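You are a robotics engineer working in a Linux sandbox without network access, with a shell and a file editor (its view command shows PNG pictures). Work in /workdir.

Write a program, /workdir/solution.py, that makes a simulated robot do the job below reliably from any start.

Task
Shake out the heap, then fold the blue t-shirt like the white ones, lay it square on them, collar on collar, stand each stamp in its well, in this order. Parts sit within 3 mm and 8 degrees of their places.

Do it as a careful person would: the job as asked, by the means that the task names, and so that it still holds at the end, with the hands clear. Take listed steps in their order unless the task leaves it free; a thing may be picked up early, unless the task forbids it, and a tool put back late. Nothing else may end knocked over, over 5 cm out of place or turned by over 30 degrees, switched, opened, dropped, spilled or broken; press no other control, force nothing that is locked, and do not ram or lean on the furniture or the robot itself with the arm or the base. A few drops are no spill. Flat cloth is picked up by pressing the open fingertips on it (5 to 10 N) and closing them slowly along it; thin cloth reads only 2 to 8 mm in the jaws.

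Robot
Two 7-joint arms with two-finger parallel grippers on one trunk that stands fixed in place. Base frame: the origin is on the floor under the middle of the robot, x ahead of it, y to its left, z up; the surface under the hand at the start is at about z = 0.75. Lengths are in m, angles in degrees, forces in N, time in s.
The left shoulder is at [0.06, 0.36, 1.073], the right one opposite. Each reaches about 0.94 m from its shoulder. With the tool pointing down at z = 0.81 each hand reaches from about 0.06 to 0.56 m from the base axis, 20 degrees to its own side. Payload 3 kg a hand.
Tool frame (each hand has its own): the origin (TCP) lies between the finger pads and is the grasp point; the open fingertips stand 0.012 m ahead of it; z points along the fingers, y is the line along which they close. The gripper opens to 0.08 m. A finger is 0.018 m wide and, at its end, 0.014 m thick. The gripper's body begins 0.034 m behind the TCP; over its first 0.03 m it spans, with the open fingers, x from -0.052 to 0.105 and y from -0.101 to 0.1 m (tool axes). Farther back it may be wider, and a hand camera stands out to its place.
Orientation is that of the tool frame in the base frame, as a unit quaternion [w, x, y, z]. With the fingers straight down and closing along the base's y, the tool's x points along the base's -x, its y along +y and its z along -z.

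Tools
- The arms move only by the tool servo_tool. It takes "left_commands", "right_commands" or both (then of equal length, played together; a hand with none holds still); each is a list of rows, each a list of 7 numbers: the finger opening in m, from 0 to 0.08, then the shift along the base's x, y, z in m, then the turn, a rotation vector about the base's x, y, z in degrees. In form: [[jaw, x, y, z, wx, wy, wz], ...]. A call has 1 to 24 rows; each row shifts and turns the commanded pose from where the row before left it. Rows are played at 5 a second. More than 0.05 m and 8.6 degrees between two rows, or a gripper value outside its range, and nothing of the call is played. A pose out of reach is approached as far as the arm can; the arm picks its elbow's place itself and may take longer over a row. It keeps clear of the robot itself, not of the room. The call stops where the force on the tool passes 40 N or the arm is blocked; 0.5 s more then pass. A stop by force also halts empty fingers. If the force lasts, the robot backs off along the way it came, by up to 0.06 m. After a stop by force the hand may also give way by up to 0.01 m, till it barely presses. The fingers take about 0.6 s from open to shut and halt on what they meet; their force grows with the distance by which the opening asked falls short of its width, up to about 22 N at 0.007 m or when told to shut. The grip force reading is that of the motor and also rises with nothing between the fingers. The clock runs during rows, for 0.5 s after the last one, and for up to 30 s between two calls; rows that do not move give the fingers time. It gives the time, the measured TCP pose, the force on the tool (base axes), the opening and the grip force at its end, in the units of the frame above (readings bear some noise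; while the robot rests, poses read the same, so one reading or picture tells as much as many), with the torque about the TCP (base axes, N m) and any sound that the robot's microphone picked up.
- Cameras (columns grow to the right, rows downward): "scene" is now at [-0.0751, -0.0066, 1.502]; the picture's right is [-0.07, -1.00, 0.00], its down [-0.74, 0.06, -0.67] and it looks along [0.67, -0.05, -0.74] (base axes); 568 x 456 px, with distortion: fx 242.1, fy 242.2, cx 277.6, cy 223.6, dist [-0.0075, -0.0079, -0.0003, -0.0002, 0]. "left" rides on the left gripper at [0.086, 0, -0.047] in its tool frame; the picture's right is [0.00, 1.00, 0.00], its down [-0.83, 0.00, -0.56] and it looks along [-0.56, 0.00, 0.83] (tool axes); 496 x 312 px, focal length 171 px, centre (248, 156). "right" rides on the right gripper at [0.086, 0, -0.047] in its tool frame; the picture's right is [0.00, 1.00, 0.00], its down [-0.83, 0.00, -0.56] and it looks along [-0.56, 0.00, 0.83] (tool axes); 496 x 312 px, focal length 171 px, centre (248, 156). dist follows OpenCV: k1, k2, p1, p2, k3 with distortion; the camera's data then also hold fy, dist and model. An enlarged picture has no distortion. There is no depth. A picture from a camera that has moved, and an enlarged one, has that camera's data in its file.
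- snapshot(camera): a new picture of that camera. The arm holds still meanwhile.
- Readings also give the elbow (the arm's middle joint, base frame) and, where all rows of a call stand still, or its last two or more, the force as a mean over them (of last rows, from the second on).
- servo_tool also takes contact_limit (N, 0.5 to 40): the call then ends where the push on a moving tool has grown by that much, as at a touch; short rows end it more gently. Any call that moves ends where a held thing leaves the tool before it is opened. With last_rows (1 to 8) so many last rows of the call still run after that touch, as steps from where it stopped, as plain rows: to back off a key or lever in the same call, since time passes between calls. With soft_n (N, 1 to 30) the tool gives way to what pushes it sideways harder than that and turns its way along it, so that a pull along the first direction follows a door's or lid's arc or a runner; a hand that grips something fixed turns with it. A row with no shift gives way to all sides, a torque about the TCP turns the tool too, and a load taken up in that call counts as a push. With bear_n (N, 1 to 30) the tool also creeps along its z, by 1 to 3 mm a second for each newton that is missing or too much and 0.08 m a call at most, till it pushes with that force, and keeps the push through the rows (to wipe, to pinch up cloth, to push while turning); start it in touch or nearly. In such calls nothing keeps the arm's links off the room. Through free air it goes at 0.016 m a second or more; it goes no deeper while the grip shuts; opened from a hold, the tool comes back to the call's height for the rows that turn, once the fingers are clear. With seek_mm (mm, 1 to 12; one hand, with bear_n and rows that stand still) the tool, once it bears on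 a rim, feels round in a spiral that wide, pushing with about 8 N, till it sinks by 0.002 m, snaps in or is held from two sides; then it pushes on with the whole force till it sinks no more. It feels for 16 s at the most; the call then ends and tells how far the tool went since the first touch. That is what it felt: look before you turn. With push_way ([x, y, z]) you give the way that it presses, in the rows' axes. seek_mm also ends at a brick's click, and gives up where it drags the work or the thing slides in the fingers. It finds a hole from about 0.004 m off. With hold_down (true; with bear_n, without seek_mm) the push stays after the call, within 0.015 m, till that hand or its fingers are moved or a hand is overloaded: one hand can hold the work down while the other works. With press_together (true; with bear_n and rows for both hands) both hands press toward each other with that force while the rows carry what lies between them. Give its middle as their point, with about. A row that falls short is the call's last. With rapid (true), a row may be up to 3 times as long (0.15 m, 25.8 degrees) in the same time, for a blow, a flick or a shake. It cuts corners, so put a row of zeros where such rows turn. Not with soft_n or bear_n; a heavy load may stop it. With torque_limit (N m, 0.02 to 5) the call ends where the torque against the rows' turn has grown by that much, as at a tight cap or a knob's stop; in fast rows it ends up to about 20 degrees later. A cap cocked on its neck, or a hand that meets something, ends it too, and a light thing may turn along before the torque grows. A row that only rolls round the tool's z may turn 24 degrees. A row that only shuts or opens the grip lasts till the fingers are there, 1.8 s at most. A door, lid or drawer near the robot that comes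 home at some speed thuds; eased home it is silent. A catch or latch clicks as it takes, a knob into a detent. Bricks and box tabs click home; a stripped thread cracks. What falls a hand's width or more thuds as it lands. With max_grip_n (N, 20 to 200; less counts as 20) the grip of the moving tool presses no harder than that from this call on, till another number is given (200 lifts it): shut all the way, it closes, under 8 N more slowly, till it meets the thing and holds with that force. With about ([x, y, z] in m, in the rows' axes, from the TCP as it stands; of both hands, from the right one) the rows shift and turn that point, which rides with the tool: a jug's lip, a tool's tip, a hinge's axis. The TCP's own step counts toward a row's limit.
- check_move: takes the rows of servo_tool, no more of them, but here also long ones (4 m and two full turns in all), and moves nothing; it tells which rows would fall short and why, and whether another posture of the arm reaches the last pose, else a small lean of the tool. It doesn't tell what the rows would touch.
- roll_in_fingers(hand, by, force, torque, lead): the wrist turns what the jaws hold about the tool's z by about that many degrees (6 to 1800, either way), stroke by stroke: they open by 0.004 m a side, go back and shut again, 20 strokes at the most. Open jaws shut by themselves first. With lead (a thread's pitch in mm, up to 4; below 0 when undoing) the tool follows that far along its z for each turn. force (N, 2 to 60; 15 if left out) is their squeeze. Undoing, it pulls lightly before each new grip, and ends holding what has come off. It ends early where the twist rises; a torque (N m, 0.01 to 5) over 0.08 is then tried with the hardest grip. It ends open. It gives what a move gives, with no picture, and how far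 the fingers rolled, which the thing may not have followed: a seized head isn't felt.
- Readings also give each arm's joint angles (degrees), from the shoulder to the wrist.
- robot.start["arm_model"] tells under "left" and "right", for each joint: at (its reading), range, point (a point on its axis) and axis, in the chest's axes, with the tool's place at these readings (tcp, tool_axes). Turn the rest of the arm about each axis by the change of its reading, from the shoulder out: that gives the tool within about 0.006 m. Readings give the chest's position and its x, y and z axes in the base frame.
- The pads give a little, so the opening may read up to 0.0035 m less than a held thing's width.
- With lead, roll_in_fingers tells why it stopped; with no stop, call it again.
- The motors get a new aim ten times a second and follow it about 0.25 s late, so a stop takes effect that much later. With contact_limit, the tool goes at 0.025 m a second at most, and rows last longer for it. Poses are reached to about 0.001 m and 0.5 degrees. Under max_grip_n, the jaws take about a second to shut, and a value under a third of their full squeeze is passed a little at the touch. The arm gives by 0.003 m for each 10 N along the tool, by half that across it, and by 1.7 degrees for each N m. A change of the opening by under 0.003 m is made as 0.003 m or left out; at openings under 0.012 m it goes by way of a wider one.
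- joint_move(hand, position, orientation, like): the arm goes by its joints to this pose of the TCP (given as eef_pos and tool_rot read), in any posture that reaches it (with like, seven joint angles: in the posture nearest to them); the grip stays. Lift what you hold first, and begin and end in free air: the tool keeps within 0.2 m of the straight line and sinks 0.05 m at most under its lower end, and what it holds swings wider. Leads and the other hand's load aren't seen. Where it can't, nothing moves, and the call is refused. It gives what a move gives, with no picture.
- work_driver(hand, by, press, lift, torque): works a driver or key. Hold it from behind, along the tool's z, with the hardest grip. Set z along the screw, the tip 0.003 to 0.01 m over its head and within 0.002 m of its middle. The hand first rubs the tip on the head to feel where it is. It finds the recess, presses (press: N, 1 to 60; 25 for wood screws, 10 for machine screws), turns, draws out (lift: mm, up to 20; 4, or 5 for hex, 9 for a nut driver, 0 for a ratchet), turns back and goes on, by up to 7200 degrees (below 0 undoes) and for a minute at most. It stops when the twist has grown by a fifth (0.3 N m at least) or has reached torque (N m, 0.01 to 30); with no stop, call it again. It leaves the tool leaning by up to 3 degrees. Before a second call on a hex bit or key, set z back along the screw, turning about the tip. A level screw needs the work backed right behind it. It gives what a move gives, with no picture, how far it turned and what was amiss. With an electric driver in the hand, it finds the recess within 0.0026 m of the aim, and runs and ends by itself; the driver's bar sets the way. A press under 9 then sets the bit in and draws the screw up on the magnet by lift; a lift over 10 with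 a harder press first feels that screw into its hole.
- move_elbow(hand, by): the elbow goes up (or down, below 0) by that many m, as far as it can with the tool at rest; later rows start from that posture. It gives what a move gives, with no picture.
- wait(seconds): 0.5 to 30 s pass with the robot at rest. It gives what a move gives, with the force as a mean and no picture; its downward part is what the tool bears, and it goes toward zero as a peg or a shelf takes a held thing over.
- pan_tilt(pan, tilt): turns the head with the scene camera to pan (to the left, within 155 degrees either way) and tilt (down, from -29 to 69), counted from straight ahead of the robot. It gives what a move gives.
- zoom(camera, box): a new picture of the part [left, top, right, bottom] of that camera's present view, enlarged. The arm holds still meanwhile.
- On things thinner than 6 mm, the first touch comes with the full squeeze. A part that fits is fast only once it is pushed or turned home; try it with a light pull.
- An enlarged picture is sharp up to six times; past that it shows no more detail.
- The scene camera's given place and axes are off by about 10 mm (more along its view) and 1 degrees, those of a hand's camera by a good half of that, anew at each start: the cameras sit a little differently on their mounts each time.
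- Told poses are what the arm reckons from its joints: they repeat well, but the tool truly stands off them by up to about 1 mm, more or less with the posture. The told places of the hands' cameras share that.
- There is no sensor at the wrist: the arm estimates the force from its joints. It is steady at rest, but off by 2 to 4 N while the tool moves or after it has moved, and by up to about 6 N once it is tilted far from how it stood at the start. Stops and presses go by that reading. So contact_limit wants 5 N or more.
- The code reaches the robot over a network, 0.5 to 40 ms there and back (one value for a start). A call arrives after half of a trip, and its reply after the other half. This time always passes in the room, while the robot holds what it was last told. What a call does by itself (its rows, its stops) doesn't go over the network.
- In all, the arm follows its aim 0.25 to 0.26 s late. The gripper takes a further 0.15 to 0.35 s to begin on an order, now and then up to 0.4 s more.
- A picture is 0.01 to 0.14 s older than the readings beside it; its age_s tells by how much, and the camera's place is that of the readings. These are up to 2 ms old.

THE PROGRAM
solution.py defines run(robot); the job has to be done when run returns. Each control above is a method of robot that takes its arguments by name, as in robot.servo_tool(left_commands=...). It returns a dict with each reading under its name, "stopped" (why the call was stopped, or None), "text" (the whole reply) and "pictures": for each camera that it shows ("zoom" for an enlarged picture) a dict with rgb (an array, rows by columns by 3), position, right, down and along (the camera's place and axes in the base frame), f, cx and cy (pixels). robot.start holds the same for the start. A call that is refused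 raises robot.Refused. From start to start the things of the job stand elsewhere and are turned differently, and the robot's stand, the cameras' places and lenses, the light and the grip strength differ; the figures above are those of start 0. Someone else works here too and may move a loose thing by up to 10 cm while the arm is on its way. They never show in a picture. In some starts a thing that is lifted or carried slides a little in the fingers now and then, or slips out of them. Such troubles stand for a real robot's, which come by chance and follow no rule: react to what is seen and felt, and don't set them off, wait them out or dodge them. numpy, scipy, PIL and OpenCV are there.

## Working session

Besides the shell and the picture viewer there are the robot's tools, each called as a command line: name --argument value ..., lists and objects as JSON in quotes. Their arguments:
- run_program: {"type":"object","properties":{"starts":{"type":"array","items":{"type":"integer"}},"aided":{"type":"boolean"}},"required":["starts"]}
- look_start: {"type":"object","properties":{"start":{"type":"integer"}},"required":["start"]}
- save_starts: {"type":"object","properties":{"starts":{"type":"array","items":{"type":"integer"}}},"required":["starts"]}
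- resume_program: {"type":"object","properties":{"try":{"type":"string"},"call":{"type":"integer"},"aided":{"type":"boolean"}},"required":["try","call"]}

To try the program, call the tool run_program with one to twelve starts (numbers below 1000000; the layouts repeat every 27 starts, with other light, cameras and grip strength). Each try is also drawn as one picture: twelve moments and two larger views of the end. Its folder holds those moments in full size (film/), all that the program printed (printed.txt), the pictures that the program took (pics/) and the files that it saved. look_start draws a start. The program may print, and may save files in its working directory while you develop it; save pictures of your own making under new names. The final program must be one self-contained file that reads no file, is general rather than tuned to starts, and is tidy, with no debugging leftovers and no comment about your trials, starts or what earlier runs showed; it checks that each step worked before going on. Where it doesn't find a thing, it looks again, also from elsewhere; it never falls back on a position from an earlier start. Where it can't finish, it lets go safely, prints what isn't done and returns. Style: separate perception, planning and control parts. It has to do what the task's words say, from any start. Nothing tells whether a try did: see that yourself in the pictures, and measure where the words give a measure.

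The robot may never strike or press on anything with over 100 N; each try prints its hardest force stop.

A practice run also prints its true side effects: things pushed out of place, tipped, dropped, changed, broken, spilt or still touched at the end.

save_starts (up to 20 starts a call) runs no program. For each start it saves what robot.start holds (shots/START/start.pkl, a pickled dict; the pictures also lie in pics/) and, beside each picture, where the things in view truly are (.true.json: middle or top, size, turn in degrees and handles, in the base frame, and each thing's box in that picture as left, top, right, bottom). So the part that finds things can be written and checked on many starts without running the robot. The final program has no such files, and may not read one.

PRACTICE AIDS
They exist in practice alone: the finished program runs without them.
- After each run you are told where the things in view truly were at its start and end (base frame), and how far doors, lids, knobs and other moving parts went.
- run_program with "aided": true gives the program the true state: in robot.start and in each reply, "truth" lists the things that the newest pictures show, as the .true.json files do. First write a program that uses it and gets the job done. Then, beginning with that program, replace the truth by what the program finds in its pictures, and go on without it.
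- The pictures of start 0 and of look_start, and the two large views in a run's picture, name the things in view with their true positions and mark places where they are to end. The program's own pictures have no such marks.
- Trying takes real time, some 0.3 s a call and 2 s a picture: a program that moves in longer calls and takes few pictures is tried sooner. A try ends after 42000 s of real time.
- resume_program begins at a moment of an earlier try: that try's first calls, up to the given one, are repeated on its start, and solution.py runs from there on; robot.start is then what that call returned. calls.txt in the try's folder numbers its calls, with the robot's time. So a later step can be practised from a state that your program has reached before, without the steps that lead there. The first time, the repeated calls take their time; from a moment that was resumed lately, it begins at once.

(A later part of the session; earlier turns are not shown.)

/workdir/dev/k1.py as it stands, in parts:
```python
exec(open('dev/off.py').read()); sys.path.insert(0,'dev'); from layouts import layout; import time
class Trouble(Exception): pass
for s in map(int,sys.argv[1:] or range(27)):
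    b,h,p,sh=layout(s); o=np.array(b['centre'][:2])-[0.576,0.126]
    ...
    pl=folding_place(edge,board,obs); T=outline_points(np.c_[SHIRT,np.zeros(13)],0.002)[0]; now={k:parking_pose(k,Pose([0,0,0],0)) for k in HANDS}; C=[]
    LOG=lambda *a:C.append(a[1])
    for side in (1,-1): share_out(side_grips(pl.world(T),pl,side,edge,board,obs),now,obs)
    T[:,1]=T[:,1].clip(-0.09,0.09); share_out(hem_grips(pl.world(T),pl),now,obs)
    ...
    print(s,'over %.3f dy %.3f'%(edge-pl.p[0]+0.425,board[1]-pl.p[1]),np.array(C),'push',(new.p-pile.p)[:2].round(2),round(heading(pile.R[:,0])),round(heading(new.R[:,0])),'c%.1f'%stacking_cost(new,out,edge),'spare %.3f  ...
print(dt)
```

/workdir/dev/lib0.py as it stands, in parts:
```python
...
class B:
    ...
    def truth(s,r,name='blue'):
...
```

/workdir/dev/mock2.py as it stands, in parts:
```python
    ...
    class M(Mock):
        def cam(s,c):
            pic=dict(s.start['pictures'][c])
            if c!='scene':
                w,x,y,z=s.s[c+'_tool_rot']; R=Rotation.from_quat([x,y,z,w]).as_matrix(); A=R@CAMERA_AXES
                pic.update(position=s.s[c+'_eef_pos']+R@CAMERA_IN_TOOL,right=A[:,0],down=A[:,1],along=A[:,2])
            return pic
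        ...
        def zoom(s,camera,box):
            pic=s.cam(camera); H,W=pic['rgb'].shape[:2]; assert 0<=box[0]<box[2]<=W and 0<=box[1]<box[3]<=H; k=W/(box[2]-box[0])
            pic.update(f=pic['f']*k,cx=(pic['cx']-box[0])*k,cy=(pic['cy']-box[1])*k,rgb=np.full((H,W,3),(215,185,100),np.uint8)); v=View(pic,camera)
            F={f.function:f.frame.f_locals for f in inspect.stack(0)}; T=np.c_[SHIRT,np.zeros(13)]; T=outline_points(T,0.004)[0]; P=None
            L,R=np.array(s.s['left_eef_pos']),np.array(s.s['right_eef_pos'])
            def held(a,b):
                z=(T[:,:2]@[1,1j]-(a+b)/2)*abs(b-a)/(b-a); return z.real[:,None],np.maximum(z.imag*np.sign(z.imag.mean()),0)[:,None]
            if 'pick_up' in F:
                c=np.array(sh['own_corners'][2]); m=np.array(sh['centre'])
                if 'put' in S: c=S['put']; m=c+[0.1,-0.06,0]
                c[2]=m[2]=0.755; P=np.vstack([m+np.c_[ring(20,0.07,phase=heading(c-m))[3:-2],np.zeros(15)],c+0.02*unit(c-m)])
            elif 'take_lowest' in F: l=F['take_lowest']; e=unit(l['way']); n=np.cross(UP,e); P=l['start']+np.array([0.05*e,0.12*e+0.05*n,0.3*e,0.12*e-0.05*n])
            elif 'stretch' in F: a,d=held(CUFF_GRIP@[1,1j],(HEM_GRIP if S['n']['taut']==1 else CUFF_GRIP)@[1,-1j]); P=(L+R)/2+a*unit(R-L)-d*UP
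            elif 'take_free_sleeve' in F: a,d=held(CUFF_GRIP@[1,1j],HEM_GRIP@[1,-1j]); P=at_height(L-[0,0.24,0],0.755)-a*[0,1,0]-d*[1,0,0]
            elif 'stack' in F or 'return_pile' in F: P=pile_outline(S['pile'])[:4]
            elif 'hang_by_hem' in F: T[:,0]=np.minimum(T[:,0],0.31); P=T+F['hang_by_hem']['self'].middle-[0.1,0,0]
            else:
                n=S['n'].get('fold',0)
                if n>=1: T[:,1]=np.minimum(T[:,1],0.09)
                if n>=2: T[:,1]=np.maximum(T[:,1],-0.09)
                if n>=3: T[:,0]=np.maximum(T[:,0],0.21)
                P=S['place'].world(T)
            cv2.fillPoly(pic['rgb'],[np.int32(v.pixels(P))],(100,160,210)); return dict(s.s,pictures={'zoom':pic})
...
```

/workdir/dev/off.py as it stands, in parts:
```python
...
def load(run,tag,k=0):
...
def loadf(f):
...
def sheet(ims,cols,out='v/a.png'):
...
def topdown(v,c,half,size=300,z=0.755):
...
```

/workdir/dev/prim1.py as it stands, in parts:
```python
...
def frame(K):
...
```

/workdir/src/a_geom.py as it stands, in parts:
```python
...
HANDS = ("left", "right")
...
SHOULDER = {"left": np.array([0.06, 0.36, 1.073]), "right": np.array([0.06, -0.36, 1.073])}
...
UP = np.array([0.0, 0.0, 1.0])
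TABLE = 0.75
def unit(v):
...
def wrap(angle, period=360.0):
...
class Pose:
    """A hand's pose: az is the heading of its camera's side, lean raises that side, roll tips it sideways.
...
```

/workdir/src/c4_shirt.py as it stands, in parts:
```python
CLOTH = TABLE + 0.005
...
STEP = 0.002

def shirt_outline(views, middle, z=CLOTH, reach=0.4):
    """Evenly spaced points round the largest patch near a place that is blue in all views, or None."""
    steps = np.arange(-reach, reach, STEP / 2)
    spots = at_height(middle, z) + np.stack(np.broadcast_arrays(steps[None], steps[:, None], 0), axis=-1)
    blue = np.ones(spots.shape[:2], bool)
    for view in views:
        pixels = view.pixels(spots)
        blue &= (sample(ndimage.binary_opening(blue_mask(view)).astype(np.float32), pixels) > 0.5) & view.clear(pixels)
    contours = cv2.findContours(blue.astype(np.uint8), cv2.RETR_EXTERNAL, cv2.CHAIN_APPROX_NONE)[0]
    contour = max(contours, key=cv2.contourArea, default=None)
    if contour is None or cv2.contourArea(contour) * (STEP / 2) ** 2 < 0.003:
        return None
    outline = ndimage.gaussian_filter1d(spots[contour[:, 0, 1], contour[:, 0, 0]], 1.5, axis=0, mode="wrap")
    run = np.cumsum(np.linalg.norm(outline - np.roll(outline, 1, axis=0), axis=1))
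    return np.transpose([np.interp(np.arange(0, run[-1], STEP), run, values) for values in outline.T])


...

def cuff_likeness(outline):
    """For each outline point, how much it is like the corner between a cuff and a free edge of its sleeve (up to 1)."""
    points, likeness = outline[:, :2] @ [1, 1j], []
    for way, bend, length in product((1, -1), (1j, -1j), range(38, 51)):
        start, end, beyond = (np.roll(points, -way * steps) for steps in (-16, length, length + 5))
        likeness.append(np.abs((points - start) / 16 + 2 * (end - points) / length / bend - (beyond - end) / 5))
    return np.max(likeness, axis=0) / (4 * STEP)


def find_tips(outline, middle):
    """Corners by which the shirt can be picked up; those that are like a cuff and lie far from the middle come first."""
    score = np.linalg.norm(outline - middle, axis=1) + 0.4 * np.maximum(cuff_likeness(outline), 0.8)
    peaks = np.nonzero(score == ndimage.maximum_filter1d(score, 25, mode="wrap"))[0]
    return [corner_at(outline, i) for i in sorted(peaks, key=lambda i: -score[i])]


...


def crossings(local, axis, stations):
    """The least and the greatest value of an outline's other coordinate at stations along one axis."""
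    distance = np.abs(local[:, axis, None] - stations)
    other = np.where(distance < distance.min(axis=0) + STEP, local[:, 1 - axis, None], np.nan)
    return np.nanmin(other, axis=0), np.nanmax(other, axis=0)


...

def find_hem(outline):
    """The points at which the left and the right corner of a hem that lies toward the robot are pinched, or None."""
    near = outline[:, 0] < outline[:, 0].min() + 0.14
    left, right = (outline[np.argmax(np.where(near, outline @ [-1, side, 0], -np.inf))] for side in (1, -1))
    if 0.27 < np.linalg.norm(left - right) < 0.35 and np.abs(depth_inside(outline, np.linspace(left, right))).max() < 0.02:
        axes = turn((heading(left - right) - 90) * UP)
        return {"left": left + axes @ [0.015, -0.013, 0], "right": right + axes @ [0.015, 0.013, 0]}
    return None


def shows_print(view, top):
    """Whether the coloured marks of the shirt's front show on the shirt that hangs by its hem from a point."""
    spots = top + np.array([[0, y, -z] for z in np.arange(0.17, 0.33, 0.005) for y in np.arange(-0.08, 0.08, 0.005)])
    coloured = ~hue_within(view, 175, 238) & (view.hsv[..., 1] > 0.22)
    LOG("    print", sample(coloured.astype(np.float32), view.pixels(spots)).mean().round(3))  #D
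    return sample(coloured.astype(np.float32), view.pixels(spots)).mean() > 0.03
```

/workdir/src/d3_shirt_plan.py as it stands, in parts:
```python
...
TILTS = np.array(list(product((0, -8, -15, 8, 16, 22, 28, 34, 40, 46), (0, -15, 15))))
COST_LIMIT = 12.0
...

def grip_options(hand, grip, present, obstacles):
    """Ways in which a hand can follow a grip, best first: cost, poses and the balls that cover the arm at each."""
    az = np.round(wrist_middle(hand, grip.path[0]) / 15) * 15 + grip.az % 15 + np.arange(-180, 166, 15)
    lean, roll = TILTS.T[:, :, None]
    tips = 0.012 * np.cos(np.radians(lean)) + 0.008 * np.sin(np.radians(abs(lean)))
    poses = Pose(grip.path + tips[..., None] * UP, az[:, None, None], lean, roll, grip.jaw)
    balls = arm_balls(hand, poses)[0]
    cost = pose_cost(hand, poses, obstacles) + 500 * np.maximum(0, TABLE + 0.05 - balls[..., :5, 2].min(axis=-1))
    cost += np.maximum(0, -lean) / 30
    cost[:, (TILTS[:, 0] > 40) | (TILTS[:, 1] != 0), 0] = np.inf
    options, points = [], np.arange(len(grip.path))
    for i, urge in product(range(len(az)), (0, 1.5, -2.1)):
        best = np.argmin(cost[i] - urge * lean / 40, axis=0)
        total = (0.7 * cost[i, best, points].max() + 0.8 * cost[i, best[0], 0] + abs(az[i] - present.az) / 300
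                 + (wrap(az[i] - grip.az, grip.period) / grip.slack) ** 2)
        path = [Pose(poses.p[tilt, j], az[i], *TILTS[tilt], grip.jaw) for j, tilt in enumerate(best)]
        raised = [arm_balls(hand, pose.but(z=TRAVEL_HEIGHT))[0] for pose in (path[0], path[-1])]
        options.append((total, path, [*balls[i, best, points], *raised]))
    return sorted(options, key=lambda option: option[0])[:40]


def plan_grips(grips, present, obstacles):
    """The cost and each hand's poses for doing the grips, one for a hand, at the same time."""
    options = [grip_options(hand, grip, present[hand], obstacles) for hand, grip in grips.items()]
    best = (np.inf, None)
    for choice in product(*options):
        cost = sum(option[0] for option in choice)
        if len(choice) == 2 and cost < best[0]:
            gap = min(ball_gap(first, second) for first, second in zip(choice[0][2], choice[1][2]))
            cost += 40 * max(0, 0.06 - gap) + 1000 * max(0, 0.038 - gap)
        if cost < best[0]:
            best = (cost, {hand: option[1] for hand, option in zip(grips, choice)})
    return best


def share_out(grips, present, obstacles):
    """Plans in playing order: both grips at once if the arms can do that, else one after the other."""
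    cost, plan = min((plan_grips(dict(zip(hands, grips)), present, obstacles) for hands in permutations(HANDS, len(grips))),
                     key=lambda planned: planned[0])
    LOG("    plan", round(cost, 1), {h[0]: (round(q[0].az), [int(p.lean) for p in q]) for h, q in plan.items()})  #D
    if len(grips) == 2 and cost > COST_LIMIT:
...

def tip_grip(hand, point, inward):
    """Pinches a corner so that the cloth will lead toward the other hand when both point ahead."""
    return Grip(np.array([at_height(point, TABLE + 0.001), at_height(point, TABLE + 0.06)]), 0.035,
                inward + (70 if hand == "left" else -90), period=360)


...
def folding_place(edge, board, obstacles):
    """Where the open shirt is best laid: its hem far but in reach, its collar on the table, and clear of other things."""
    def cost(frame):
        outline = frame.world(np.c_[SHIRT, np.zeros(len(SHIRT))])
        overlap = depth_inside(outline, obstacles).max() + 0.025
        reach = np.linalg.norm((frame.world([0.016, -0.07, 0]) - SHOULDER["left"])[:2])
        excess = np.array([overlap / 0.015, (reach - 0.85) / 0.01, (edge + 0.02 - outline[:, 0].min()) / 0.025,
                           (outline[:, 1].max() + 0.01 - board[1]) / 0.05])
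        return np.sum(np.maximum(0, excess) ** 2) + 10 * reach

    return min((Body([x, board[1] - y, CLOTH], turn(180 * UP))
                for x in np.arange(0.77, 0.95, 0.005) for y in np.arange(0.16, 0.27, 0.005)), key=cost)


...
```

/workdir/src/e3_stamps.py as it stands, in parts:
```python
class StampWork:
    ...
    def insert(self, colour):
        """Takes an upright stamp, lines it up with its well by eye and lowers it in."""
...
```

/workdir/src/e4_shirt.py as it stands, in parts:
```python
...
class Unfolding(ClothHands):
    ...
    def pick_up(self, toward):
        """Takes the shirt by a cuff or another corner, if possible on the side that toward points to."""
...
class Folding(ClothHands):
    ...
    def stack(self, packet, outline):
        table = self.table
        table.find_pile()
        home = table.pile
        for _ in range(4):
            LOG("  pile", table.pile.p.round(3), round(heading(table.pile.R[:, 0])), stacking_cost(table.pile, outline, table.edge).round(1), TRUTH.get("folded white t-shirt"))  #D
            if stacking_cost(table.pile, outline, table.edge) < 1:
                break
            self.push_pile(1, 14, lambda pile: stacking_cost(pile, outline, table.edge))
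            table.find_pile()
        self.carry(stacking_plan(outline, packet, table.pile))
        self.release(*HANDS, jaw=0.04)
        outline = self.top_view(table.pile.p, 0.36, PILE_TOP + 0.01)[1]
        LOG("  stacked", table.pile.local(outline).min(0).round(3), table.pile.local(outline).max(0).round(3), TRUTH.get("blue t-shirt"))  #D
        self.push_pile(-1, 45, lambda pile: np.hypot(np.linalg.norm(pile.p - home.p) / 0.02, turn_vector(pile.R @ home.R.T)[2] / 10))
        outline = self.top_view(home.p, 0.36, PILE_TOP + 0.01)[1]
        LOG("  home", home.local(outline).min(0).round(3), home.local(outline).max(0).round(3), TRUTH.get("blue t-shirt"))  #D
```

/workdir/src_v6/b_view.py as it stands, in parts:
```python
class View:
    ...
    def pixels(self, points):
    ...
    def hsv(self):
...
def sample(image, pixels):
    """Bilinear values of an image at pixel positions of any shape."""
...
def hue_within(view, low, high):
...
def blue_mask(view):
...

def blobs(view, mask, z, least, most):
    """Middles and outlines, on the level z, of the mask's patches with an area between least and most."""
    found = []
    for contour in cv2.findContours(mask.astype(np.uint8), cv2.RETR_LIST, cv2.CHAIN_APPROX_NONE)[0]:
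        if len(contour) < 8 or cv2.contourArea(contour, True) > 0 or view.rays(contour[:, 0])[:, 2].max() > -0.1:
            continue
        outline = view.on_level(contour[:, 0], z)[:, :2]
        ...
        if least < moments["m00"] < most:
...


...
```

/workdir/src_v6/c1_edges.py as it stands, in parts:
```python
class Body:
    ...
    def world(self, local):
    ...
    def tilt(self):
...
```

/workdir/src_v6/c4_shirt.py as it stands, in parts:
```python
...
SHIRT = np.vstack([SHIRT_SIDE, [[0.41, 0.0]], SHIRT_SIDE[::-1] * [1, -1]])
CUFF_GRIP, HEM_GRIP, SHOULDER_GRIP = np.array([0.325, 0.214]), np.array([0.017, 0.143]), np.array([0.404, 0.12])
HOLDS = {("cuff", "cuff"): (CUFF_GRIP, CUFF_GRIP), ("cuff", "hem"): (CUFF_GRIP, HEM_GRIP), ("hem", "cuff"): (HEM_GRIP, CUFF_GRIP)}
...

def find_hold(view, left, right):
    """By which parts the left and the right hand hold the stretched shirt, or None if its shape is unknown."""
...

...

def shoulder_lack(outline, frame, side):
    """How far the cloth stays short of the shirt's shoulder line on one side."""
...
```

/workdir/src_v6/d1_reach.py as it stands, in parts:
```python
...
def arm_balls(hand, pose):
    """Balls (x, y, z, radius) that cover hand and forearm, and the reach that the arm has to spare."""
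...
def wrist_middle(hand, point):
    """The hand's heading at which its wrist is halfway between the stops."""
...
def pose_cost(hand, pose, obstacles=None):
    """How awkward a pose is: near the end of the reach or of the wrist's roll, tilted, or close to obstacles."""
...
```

View /workdir/v/a.png

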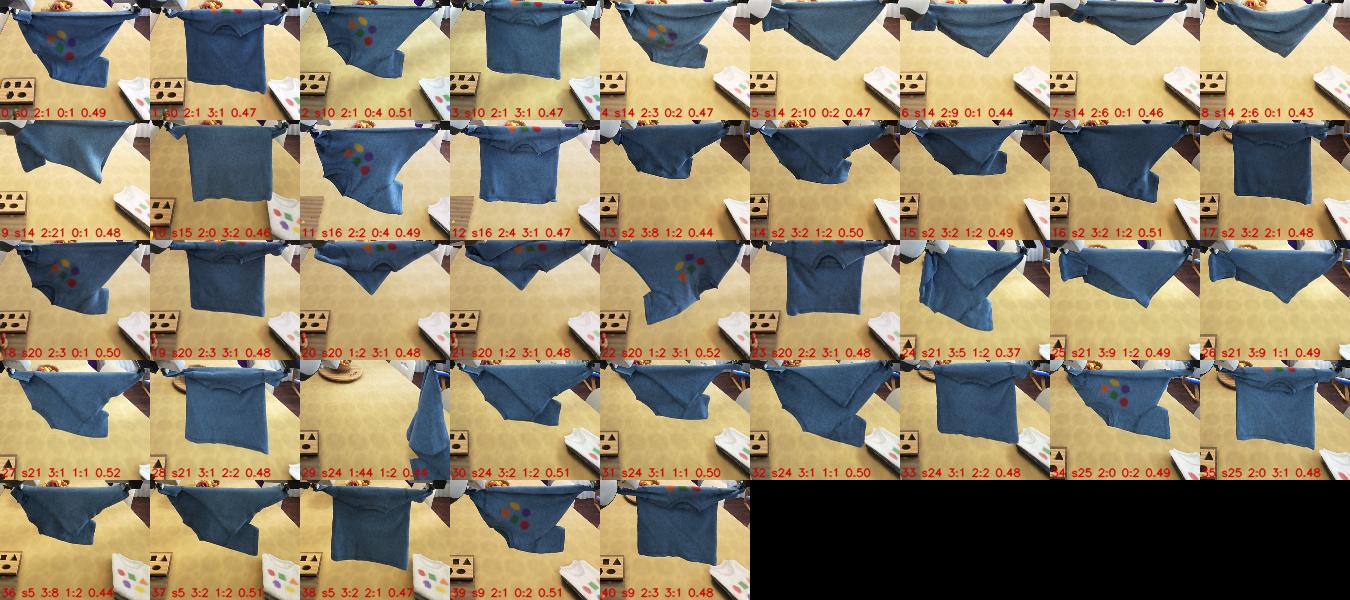

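```bash
cd /workdir && cat > /tmp/e.py <<'E'
import sys; sys.path.insert(0,'dev'); from ed import *
f='src/c4_shirt.py'
sub(f,'CUFF_GRIP, HEM_GRIP','STEP =','')
sub(f,'def find_hold','def crossings','''def lowest_part(view, left, right):
    """The width of the lowest part of the shirt that hangs between two points, and how far it lies to the left."""
    sideways, down = np.arange(-0.3, 0.3, STEP), np.arange(0.1, 0.5, STEP)
    spots = (left + right) / 2 + sideways[:, None] * unit(left - right) - down[:, None, None] * UP
    blue = ndimage.binary_opening(sample(blue_mask(view).astype(np.float32), view.pixels(spots)) > 0.5, iterations=3)
    depth = (blue * down[:, None]).max(axis=0)
    if depth.max() < 0.14:
        return 0.0, 0.0
    return STEP * np.sum(depth > depth.max() - 0.075), sideways[depth > depth.max() - 0.04].mean()


''')
sub(f,'def shoulder_lack','def find_hem','')
E
python /tmp/e.py; cat > /tmp/t.py <<'E'
exec(open('dev/off.py').read())
for i,f in enumerate(pickle.load(open('dev/stretch013.pkl','rb'))):
    v=loadf(f); print(i,*(np.array(lowest_part(v,*(np.array(v.state[h+'_eef_pos']) for h in HANDS)))*100).round().astype(int),end=' | ')
ims=[]
for d in sorted(glob.glob('runs/013_*')):
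    V=[loadf(f) for f in sorted(glob.glob(d+'/p*pick_up.png'))[:3]]; t=V[0].truth['blue t-shirt']; o=shirt_outline(V[:1],t['centre']); m=o.mean(0); o=shirt_outline(V,m)
    im,P=topdown(V[1],m,0.15,250); cv2.polylines(im,[np.int32([P(p) for p in o])],True,(0,255,255))
    for k,(p,a) in enumerate(find_tips(o,m)[:2]): cv2.circle(im,P(p),5-2*k,(0,0,255),-1)
    for k,c in enumerate(t['own_corners']): cv2.putText(im,str(k),P(c),0,0.45,(0,0,0),1)
    cv2.putText(im,d[14:],(2,12),0,0.45,(0,0,255),1); ims.append(im)
sheet(ims,6)
E
python /tmp/t.py
```

```text
0 25 -2 | 1 32 -6 | 2 24 -2 | 3 29 0 | 4 23 -1 | 5 18 -4 | 6 16 -3 | 7 0 0 | 8 17 -6 | 9 24 -8 | 10 32 -3 | 11 23 -3 | 12 31 3 | 13 25 5 | 14 24 2 | 15 27 -1 | 16 24 -5 | 17 31 1 | 18 25 -3 | 19 30 -1 | 20 14 2 | 21 15 2 | 22 18 6 | 23 30 1 | 24 22 0 | 25 23 -5 | 26 23 -4 | 27 25 -2 | 28 33 -9 | 29 15 -23 | 30 26 -2 | 31 27 -2 | 32 25 -8 | 33 32 -5 | 34 26 -8 | 35 31 -4 | 36 23 2 | 37 24 -5 | 38 31 -4 | 39 25 -4 | 40 31 -7 | 
```

View /workdir/v/a.png

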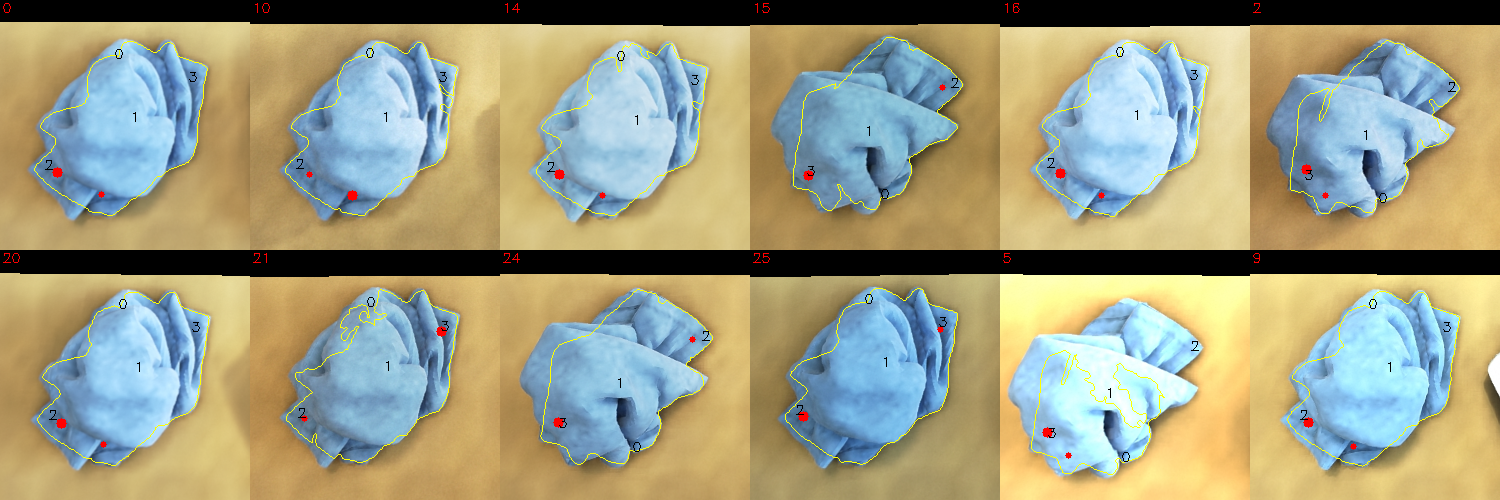

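```bash
cd /workdir && cat > /tmp/e.py <<'E'
import sys; sys.path.insert(0,'dev'); from ed import *
f='src/c4_shirt.py'
sub(f,'def lowest_part','def crossings','''def hanging_spots(left, right):
    """A grid of points, row by row downward, in the upright plane under two points."""
    sideways, down = np.arange(-0.3, 0.3, STEP), np.arange(0.09, 0.5, STEP)
    return (left + right) / 2 + sideways[:, None] * unit(left - right) - down[:, None, None] * UP


def hangs_square(view, spots):
    """Whether the shirt hangs with upright sides and a level hem."""
    blue = ndimage.binary_fill_holes(sample(blue_mask(view).astype(np.float32), view.pixels(spots)) > 0.5)
    widths = STEP * np.trim_zeros(ndimage.binary_opening(blue, iterations=3).sum(axis=1), "b")
    LOG("    square", len(widths), widths[:1].round(2), widths[-38:-37].round(2))  #D
    return len(widths) > 80 and widths[-38] > max(0.25, 0.78 * widths[0])


def shows_print(view, spots):
    """Whether the coloured marks of the shirt's front show within a grid of points."""
    blue = sample(blue_mask(view).astype(np.float32), view.pixels(spots)) > 0.5
    marked = hue_within(view, 70, 168) | hue_within(view, 245, 365)
    marked = sample((marked & (view.hsv[..., 1] > 0.25)).astype(np.float32), view.pixels(spots)) > 0.5
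    LOG("    print", (marked & ndimage.binary_closing(blue, iterations=12)).sum())  #D
    return (marked & ndimage.binary_closing(blue, iterations=12)).sum() * STEP ** 2 > 0.0006


''')
sub(f,'\n\ndef shows_print(view, top)',None,'')
E
python /tmp/e.py; cat > /tmp/t.py <<'E'
exec(open('dev/off.py').read())
LOG=lambda *a:print(*[x for x in a[1:]],end=' ')
for i,f in enumerate(pickle.load(open('dev/stretch013.pkl','rb'))):
    v=loadf(f); s=hanging_spots(*(np.array(v.state[h+'_eef_pos']) for h in HANDS)); print(f'#{i}',end=' '); print('SQ'*int(hangs_square(v,s))+'P'*int(shows_print(v,s)),end='| ')
print()
for s in (10,14,5,21):
  for f in sorted(glob.glob(f'runs/013_start{s}/p*pick_up.png'))[:3]:
    v=loadf(f); b=blue_mask(v); h=ndimage.binary_fill_holes(ndimage.binary_closing(b,iterations=8))&~b; c=v.rgb[h].astype(int); c=c[c[:,2]>200]; print(s,len(c),np.percentile(c[:,2]-c[:,0],[2,10,50]) if len(c) else '',end='; ')
print()
for f in sorted(glob.glob('runs/013_*/p003*.png'))+sorted(glob.glob('runs/009_*/p003*.png')):
    v=loadf(f); c=v.rgb[(v.hsv[...,1]<0.16)&(v.hsv[...,2]>0.45)].astype(int); print(np.percentile(c[:,2]-c[:,0],[50,97]),end='')
E
python /tmp/t.py | sed 's/\[0\././g; s/\]//g'
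```

```text
#0 119 .38 .25 707 P| #1 132 .3 .31 0 SQ| #2 100 .27 .24 310 P| #3 103 .29 .29 0 SQ| #4 78 .21 .17 480 P| #5 60 .23 .18 0 | #6 55 .24 .16 0 | #7 25 .01 [ 0 | #8 54 .22 .17 0 | #9 67 .3 .23 0 | #10 106 .32 .32 0 SQ| #11 133 .31 .23 694 P| #12 112 .3 .3 0 SQ| #13 61 .28 .25 0 | #14 72 .32 .24 0 | #15 54 .27 .27 0 | #16 109 .37 .24 0 | #17 112 .3 .31 0 SQ| #18 92 .24 .25 408 P| #19 97 .29 .29 0 SQ| #20 54 .11 .14 0 | #21 44 .12 .16 0 | #22 113 .27 .18 29 | #23 95 .29 .29 0 SQ| #24 126 .34 .21 0 | #25 79 .46 .23 0 | #26 70 .47 .23 0 | #27 99 .4 .25 0 | #28 132 .3 .33 0 SQ| #29 205 .06 .15 0 | #30 75 .32 .26 0 | #31 63 .28 .27 0 | #32 118 .39 .25 0 | #33 111 .3 .32 0 SQ| #34 102 .25 .25 386 SQP| #35 123 .3 .31 0 SQ| #36 73 .29 .23 0 | #37 92 .3 .24 0 | #38 124 .28 .31 0 SQ| #39 91 .26 .25 496 P| #40 116 .3 .31 0 SQ| 
10 43 [ 5.24 23.2  31.  ; 10 143 [23. 28. 31.; 10 100 [16.96 21.   27.5 ; 14 105 [ 9.4 28.  31. ; 14 391 [29. 30. 33.; 14 349 [23. 26. 30.; 5 761 [ 3.  7. 19.; 5 2215 [ 9. 18. 27.; 5 942 [ 5.  9. 22.; 21 6 [23.6 26.  36.5; 21 6 [28.3 29.5 36.5; 21 7 [19.48 21.4  33.  ; 
[ 6. 12.[ 2. 11.[-5.  5.[-15.  -6.[ 4. 25.[-14.   0.[ 0. 20.[-17. -11.[-11.  -2.[20. 27.[ 0. 28.[ 5. 12.[ 8. 22.[ 3. 21.[-5.  6.[ 3. 25.[ 7. 16.[-11.   0.[-8.  7.[24. 38.[17. 25.[ 0. 14.. 6.[10. 23.
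```

```bash
cd /workdir && cat > /tmp/e.py <<'E'
import sys; sys.path.insert(0,'dev'); from ed import *
f='src/c4_shirt.py'
rep(f,'max(0.25, 0.78 * widths[0])','max(0.268, 0.78 * widths[0])')
rep(f,'def shirt_outline(views, middle, z=CLOTH, reach=0.4):','def shirt_outline(views, middle, z=CLOTH, reach=0.4, mask=blue_mask):')
rep(f,'ndimage.binary_opening(blue_mask(view)).astype(np.float32), pixels) > 0.5) & view.clear','ndimage.binary_opening(mask(view)).astype(np.float32), pixels) > 0.5) & view.clear')
rep('src/b_view.py','def blobs(','''def glaring_blue_mask(view):
    """Blue cloth together with the parts of it that are bleached by glare."""
    blue = ndimage.binary_opening(blue_mask(view))
    return ndimage.binary_dilation(blue, iterations=25, mask=(view.hsv[..., 2] > 0.6) & (view.rgb[..., 2] > view.rgb[..., 0]))


def blobs(''')
E
python /tmp/e.py; cat > /tmp/t.py <<'E'
exec(open('dev/off.py').read())
ims=[]
for d in sorted(glob.glob('runs/013_*')):
    V=[loadf(f) for f in sorted(glob.glob(d+'/p*pick_up.png'))[:3]]; t=V[0].truth['blue t-shirt']; o=shirt_outline(V,t['centre'],mask=glaring_blue_mask); m=o.mean(0)
    L=cuff_likeness(o); D=np.linalg.norm(o-m,axis=1); C=np.array(t['own_corners']); out=[]
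    for k in (2,3):
        near=np.linalg.norm((o-C[k])[:,:2],axis=1)<0.025; i=np.argmax(np.where(near,D+0.4*L,0)); out.append(f'{k}: d {D[i]:.3f} l {L[i]:.2f}')
    p=find_tips(o,m)[0][0]; dd=np.linalg.norm((C-p)[:,:2],axis=1); print(d[14:],out,dd.argmin(),dd.min().round(3))
    im,P=topdown(V[2],m,0.15,220); cv2.polylines(im,[np.int32([P(p) for p in o])],True,(0,255,255))
    for k,(p,a) in enumerate(find_tips(o,m)[:2]): cv2.circle(im,P(p),5-2*k,(0,0,255),-1)
    ims.append(im)
sheet(ims,6)
E
python /tmp/t.py
```

```text
0 ['2: d 0.118 l 0.90', '3: d 0.117 l 0.88'] 2 0.016
10 ['2: d 0.117 l 0.89', '3: d 0.119 l 0.89'] 2 0.076
14 ['2: d 0.120 l 0.89', '3: d 0.119 l 0.89'] 2 0.008
15 ['2: d 0.115 l 0.89', '3: d 0.119 l 0.87'] 2 0.008
16 ['2: d 0.116 l 0.89', '3: d 0.120 l 0.90'] 3 0.003
2 ['2: d 0.117 l 0.92', '3: d 0.111 l 0.88'] 2 0.008
20 ['2: d 0.117 l 0.89', '3: d 0.119 l 0.88'] 2 0.017
21 ['2: d 0.120 l 0.85', '3: d 0.117 l 0.88'] 3 0.004
24 ['2: d 0.114 l 0.92', '3: d 0.120 l 0.88'] 2 0.009
25 ['2: d 0.118 l 0.93', '3: d 0.120 l 0.89'] 2 0.01
5 ['2: d 0.116 l 0.89', '3: d 0.117 l 0.88'] 2 0.01
9 ['2: d 0.118 l 0.90', '3: d 0.120 l 0.89'] 2 0.014
```

View /workdir/v/a.png

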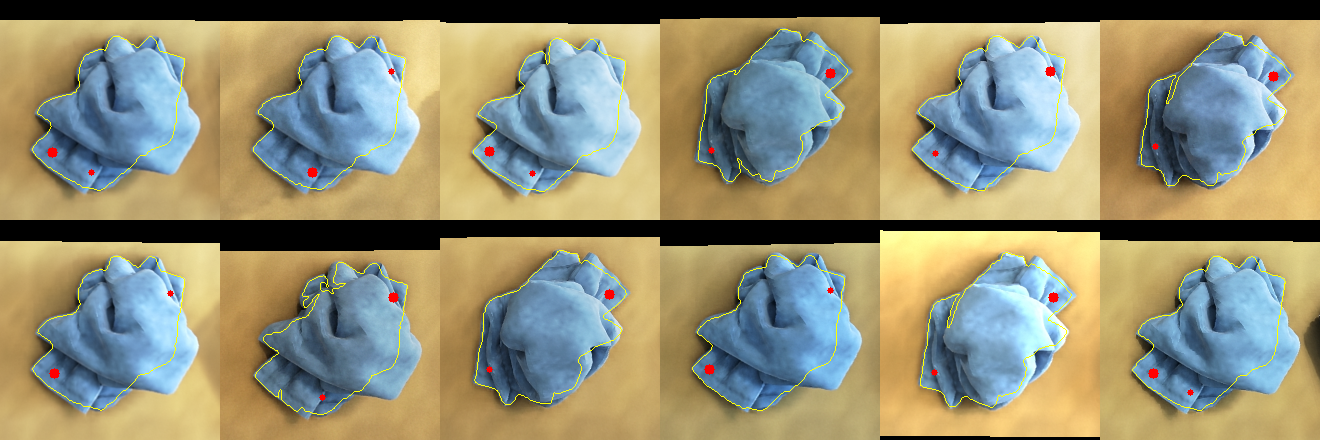

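```bash
cd /workdir && cat > /tmp/e.py <<'E'
import sys; sys.path.insert(0,'dev'); from ed import *
f='src/c4_shirt.py'
sub(f,'def cuff_likeness','def find_tips','''def cuff_likeness(outline):
    """For each outline point, how much (up to 1) it is like the upper corner of the left cuff, seen from the back."""
    points, likeness = outline[:, :2] @ [1, 1j], []
    for length in range(38, 51):
        start, end, beyond = (np.roll(points, steps) for steps in (-16, length, length + 5))
        likeness.append(np.abs((points - start) / 16 - 2j * (end - points) / length - (beyond - end) / 5))
    return np.max(likeness, axis=0) / (4 * STEP)


''')
rep(f,'those that are like a cuff and','those that are like that cuff and')
f='src/d3_shirt_plan.py'
sub(f,'def grip_options','def tip_grip','''def grip_options(hand, grip, present, obstacles):
    """The best headings with which a hand can follow a grip. For each: its cost, then the poses, their costs
    and the balls that cover the arm, all by point of the path and by tilt."""
    lean, roll = TILTS.T
    tips = 0.012 * np.cos(np.radians(lean)) + 0.008 * np.sin(np.radians(abs(lean)))
    options = []
    for az in np.round(wrist_middle(hand, grip.path[0]) / 15) * 15 + grip.az % 15 + np.arange(-180, 166, 15):
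        poses = Pose(grip.path[:, None] + tips[:, None] * UP, az, lean, roll, grip.jaw)
        balls = arm_balls(hand, poses)[0]
        costs = (pose_cost(hand, poses, obstacles) + np.maximum(0, -lean) / 30
                 + 500 * np.maximum(0, TABLE + 0.05 - balls[..., :5, 2].min(axis=-1)))
        costs[0] += np.where(roll == 0, np.maximum(0, lean - 28) / 6, np.inf)
        options.append((abs(az - present.az) / 300 + (wrap(az - grip.az, grip.period) / grip.slack) ** 2, poses, costs, balls))
    return sorted(options, key=lambda option: option[0] + path_cost(option[2].min(axis=1)))[:18]


def path_cost(costs):
    return 0.8 * costs[0] + 0.7 * max(costs)


def crowding(first, second):
    """The cost of two arms' closeness, for each pair of their sets of balls."""
    gaps = cdist(first[..., :3].reshape(-1, 3), second[..., :3].reshape(-1, 3)).reshape(first.shape[:2] + second.shape[:2])
    gaps = ((gaps - second[0, :, 3]).min(axis=3) - first[0, :, 3:]).min(axis=1)
    return 40 * np.maximum(0, 0.06 - gaps) + 1000 * np.maximum(0, 0.038 - gaps)


def choose_tilts(options):
    """The cost and each hand's poses if, point by point, the hands take the best tilts for these headings."""
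    chosen, totals = [], []
    for point in range(len(options[0][2])):
        costs = [option[2][point] + (np.sum((TILTS - TILTS[chosen[-1][i]]) ** 2, axis=1) / 400 if chosen else 0)
                 for i, option in enumerate(options)]
        fair = [np.nonzero(cost < cost.min() + 5)[0] for cost in costs]
        total = costs[0][fair[0]]
        if len(options) == 2:
            total = total[:, None] + costs[1][fair[1]] + crowding(*[option[3][point, i] for option, i in zip(options, fair)])
        chosen.append([tilts[i] for tilts, i in zip(fair, np.unravel_index(total.argmin(), total.shape))])
        totals.append(total.min())
    return (sum(option[0] for option in options) + path_cost(totals),
            [[Pose(poses.p[point, tilt], poses.az, *TILTS[tilt], poses.jaw) for point, tilt in enumerate(tilts)]
             for (_, poses, _, _), tilts in zip(options, zip(*chosen))])


def plan_grips(grips, present, obstacles):
    """The cost and each hand's poses for doing the grips, one for a hand, at the same time."""
    best = (np.inf, None)
    for options in product(*[grip_options(hand, grip, present[hand], obstacles) for hand, grip in grips.items()]):
        if sum(option[0] + path_cost(option[2].min(axis=1)) for option in options) < best[0]:
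            best = min(best, choose_tilts(options), key=lambda planned: planned[0])
    return best[0], dict(zip(grips, best[1]))


def share_out(grips, present, obstacles):
    """Each hand's poses, with the grips given to the hands in the better way."""
    cost, plan = min((plan_grips(dict(zip(hands, grips)), present, obstacles) for hands in permutations(HANDS, len(grips))),
                     key=lambda planned: planned[0])
    LOG("    plan", round(cost, 1), {h[0]: (round(q[0].az), [int(p.lean) for p in q], [int(p.roll) for p in q if p.roll]) for h, q in plan.items()})  #D
    if cost > 2 * COST_LIMIT:
        raise Trouble("the shirt lies out of reach")
    return plan


''')
rep('dev/k1.py',"class Trouble(Exception): pass","class Trouble(Exception): pass\nCOST_LIMIT=999")
rep('dev/k1.py',"    for side in (1,-1): share","    t1=time.time()\n    for side in (1,-1): share")
rep('dev/k1.py',"print(dt)","print(dt,t0-t1)")
E
python /tmp/e.py; python /tmp/t.py | awk '{printf "%s:%s@%s ", $1, $(NF-1), $NF}'; echo; python dev/k1.py | sed 's/push.*//'
```

```text
0:2@0.016 10:3@0.004 14:2@0.008 15:2@0.008 16:3@0.003 2:2@0.008 20:2@0.017 21:3@0.004 24:2@0.009 25:2@0.01 5:2@0.01 9:2@0.014 
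0 over -0.008 dy 0.185 [2.6 1.  1.8] 
1 over -0.023 dy 0.190 [6.2 0.4 1.8] 
2 over 0.022 dy 0.160 [2.  4.  2.4] 
3 over 0.012 dy 0.170 [3.7 1.1 1.8] 
4 over -0.018 dy 0.240 [1.6 2.6 2. ] 
5 over -0.008 dy 0.170 [ 3.7 14.   7.1] 
6 over 0.012 dy 0.185 [2.5 2.5 2.3] 
7 over 0.002 dy 0.200 [1.9 0.8 1.8] 
9 over 0.047 dy 0.160 [3.4 0.8 3.7] 
10 over 0.002 dy 0.210 [3.5 3.2 3.2] 
11 over 0.022 dy 0.160 [2.  4.  2.4] 
12 over 0.002 dy 0.200 [1.9 0.8 1.8] 
14 over 0.062 dy 0.160 [2.5 9.4 4. ] 
15 over -0.023 dy 0.185 [0.9 0.3 1.8] 
16 over 0.017 dy 0.185 [19.8  3.6 12.7] 
17 over -0.023 dy 0.215 [1.4 0.6 1.8] 
19 over 0.002 dy 0.200 [1.9 0.8 1.8] 
20 over 0.027 dy 0.165 [13.6 22.  12.1] 
21 over -0.073 dy 0.230 [3.9 0.7 1.8] 
22 over -0.013 dy 0.220 [1.7 1.7 1.8] 
23 over -0.013 dy 0.220 [1.6 1.7 1.8] 
24 over 0.012 dy 0.170 [3.7 1.1 1.8] 
25 over -0.073 dy 0.200 [8.8 0.5 2.9] 
26 over -0.008 dy 0.165 [1.3 3.4 1.8] 
0.6262669563293457 9.246041536331177
```

```bash
cd /workdir && cat > /tmp/e.py <<'E'
import sys; sys.path.insert(0,'dev'); from ed import *
f='src/c4_shirt.py'
sub(f,'def cuff_likeness','def find_tips','''def cuff_mismatch(outline):
    """For each outline point, how far the shape there is from the upper corner of the left cuff, seen from the back."""
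    points, mismatch = outline[:, :2] @ [1, 1j], []
    steps = np.arange(-36, 15)
    model = STEP * np.where(steps < 0, steps, 1j * steps)
    seen = np.array([np.roll(points, -step) for step in steps])
    model, seen = model - model.mean(), seen - seen.mean(axis=0)
    return np.sqrt(np.mean(np.abs(seen - np.outer(model, np.exp(1j * np.angle(model.conj() @ seen)))) ** 2, axis=0))


'''.replace("points, mismatch = outline[:, :2] @ [1, 1j], []\n    steps = np.arange(-36, 15)","points, steps = outline[:, :2] @ [1, -1j], np.arange(-36, 15)"))
rep(f,'+ 0.4 * np.maximum(cuff_likeness(outline), 0.8)','- 15 * np.minimum(cuff_mismatch(outline), 0.005)')
rep('/tmp/t.py','cuff_likeness(o)','-1000*cuff_mismatch(o)'); rep('/tmp/t.py','D+0.4*L,0','D+0.015*L,-9')
f='src/d3_shirt_plan.py'
sub(f,'        reach = np.linalg.norm((frame.world([0.016','    return min((Body','''        reach = [np.linalg.norm((frame.world([0.016, y, 0]) - SHOULDER[hand])[:2]) for hand, y in (("left", -0.07), ("right", -0.145))]
        excess = np.array([overlap / 0.015, (reach[0] - 0.85) / 0.01, (reach[1] - 0.83) / 0.015,
                           (edge + 0.02 - outline[:, 0].min()) / 0.025, (outline[:, 1].max() + 0.01 - board[1]) / 0.05])
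        return np.sum(np.maximum(0, excess) ** 2) + 10 * max(reach)

''')
rep('dev/k1.py',"C.append(a[1])","(C.append(a[1]),a[1]>8 and print('   ',a[1:]))")
E
python /tmp/e.py; python /tmp/t.py | cut -c1-70; python dev/k1.py 4 5 10 14 16 20 25| sed 's/push.*//'
```

```text
0 ['2: d 0.120 l -1.67', '3: d 0.117 l -4.09'] 2 0.011
10 ['2: d 0.119 l -1.46', '3: d 0.119 l -3.66'] 2 0.011
14 ['2: d 0.120 l -1.32', '3: d 0.119 l -3.50'] 2 0.009
15 ['2: d 0.118 l -1.39', '3: d 0.116 l -3.86'] 2 0.008
16 ['2: d 0.119 l -1.25', '3: d 0.121 l -3.41'] 2 0.009
2 ['2: d 0.120 l -1.32', '3: d 0.115 l -4.30'] 2 0.009
20 ['2: d 0.119 l -1.34', '3: d 0.119 l -3.48'] 2 0.01
21 ['2: d 0.120 l -8.31', '3: d 0.118 l -3.57'] 3 0.004
24 ['2: d 0.116 l -1.32', '3: d 0.122 l -3.70'] 2 0.01
25 ['2: d 0.119 l -1.37', '3: d 0.120 l -3.61'] 2 0.012
5 ['2: d 0.120 l -1.52', '3: d 0.119 l -3.82'] 2 0.009
9 ['2: d 0.119 l -1.34', '3: d 0.120 l -3.50'] 2 0.008
4 over -0.003 dy 0.270 [1.8 2.7 1.8] 
5 over 0.037 dy 0.240 [1.4 2.9 1.8] 
10 over 0.027 dy 0.240 [1.8 3.4 1.8] 
    (np.float64(8.4), {'r': (-15, [34, 46, 46, 46, 40, 40, 34], [15, 15]), 'l': (-45, [22, 16, 22, 28, 34, 28, 34], [-15, -15, -15])})
14 over 0.067 dy 0.160 [2.3 8.4 3.7] 
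16 over 0.062 dy 0.270 [2.6 6.6 1.8] 
20 over 0.067 dy 0.245 [2.3 4.1 2.2] 
    (np.float64(8.8), {'l': (-60, [34, 34, 34, 34, 28, 22, 16], []), 'r': (0, [0, 0, 0, 0, 0, 0, 0], [])})
25 over -0.073 dy 0.200 [8.8 0.5 2.9] 
0.5891087055206299 4.812955141067505
```

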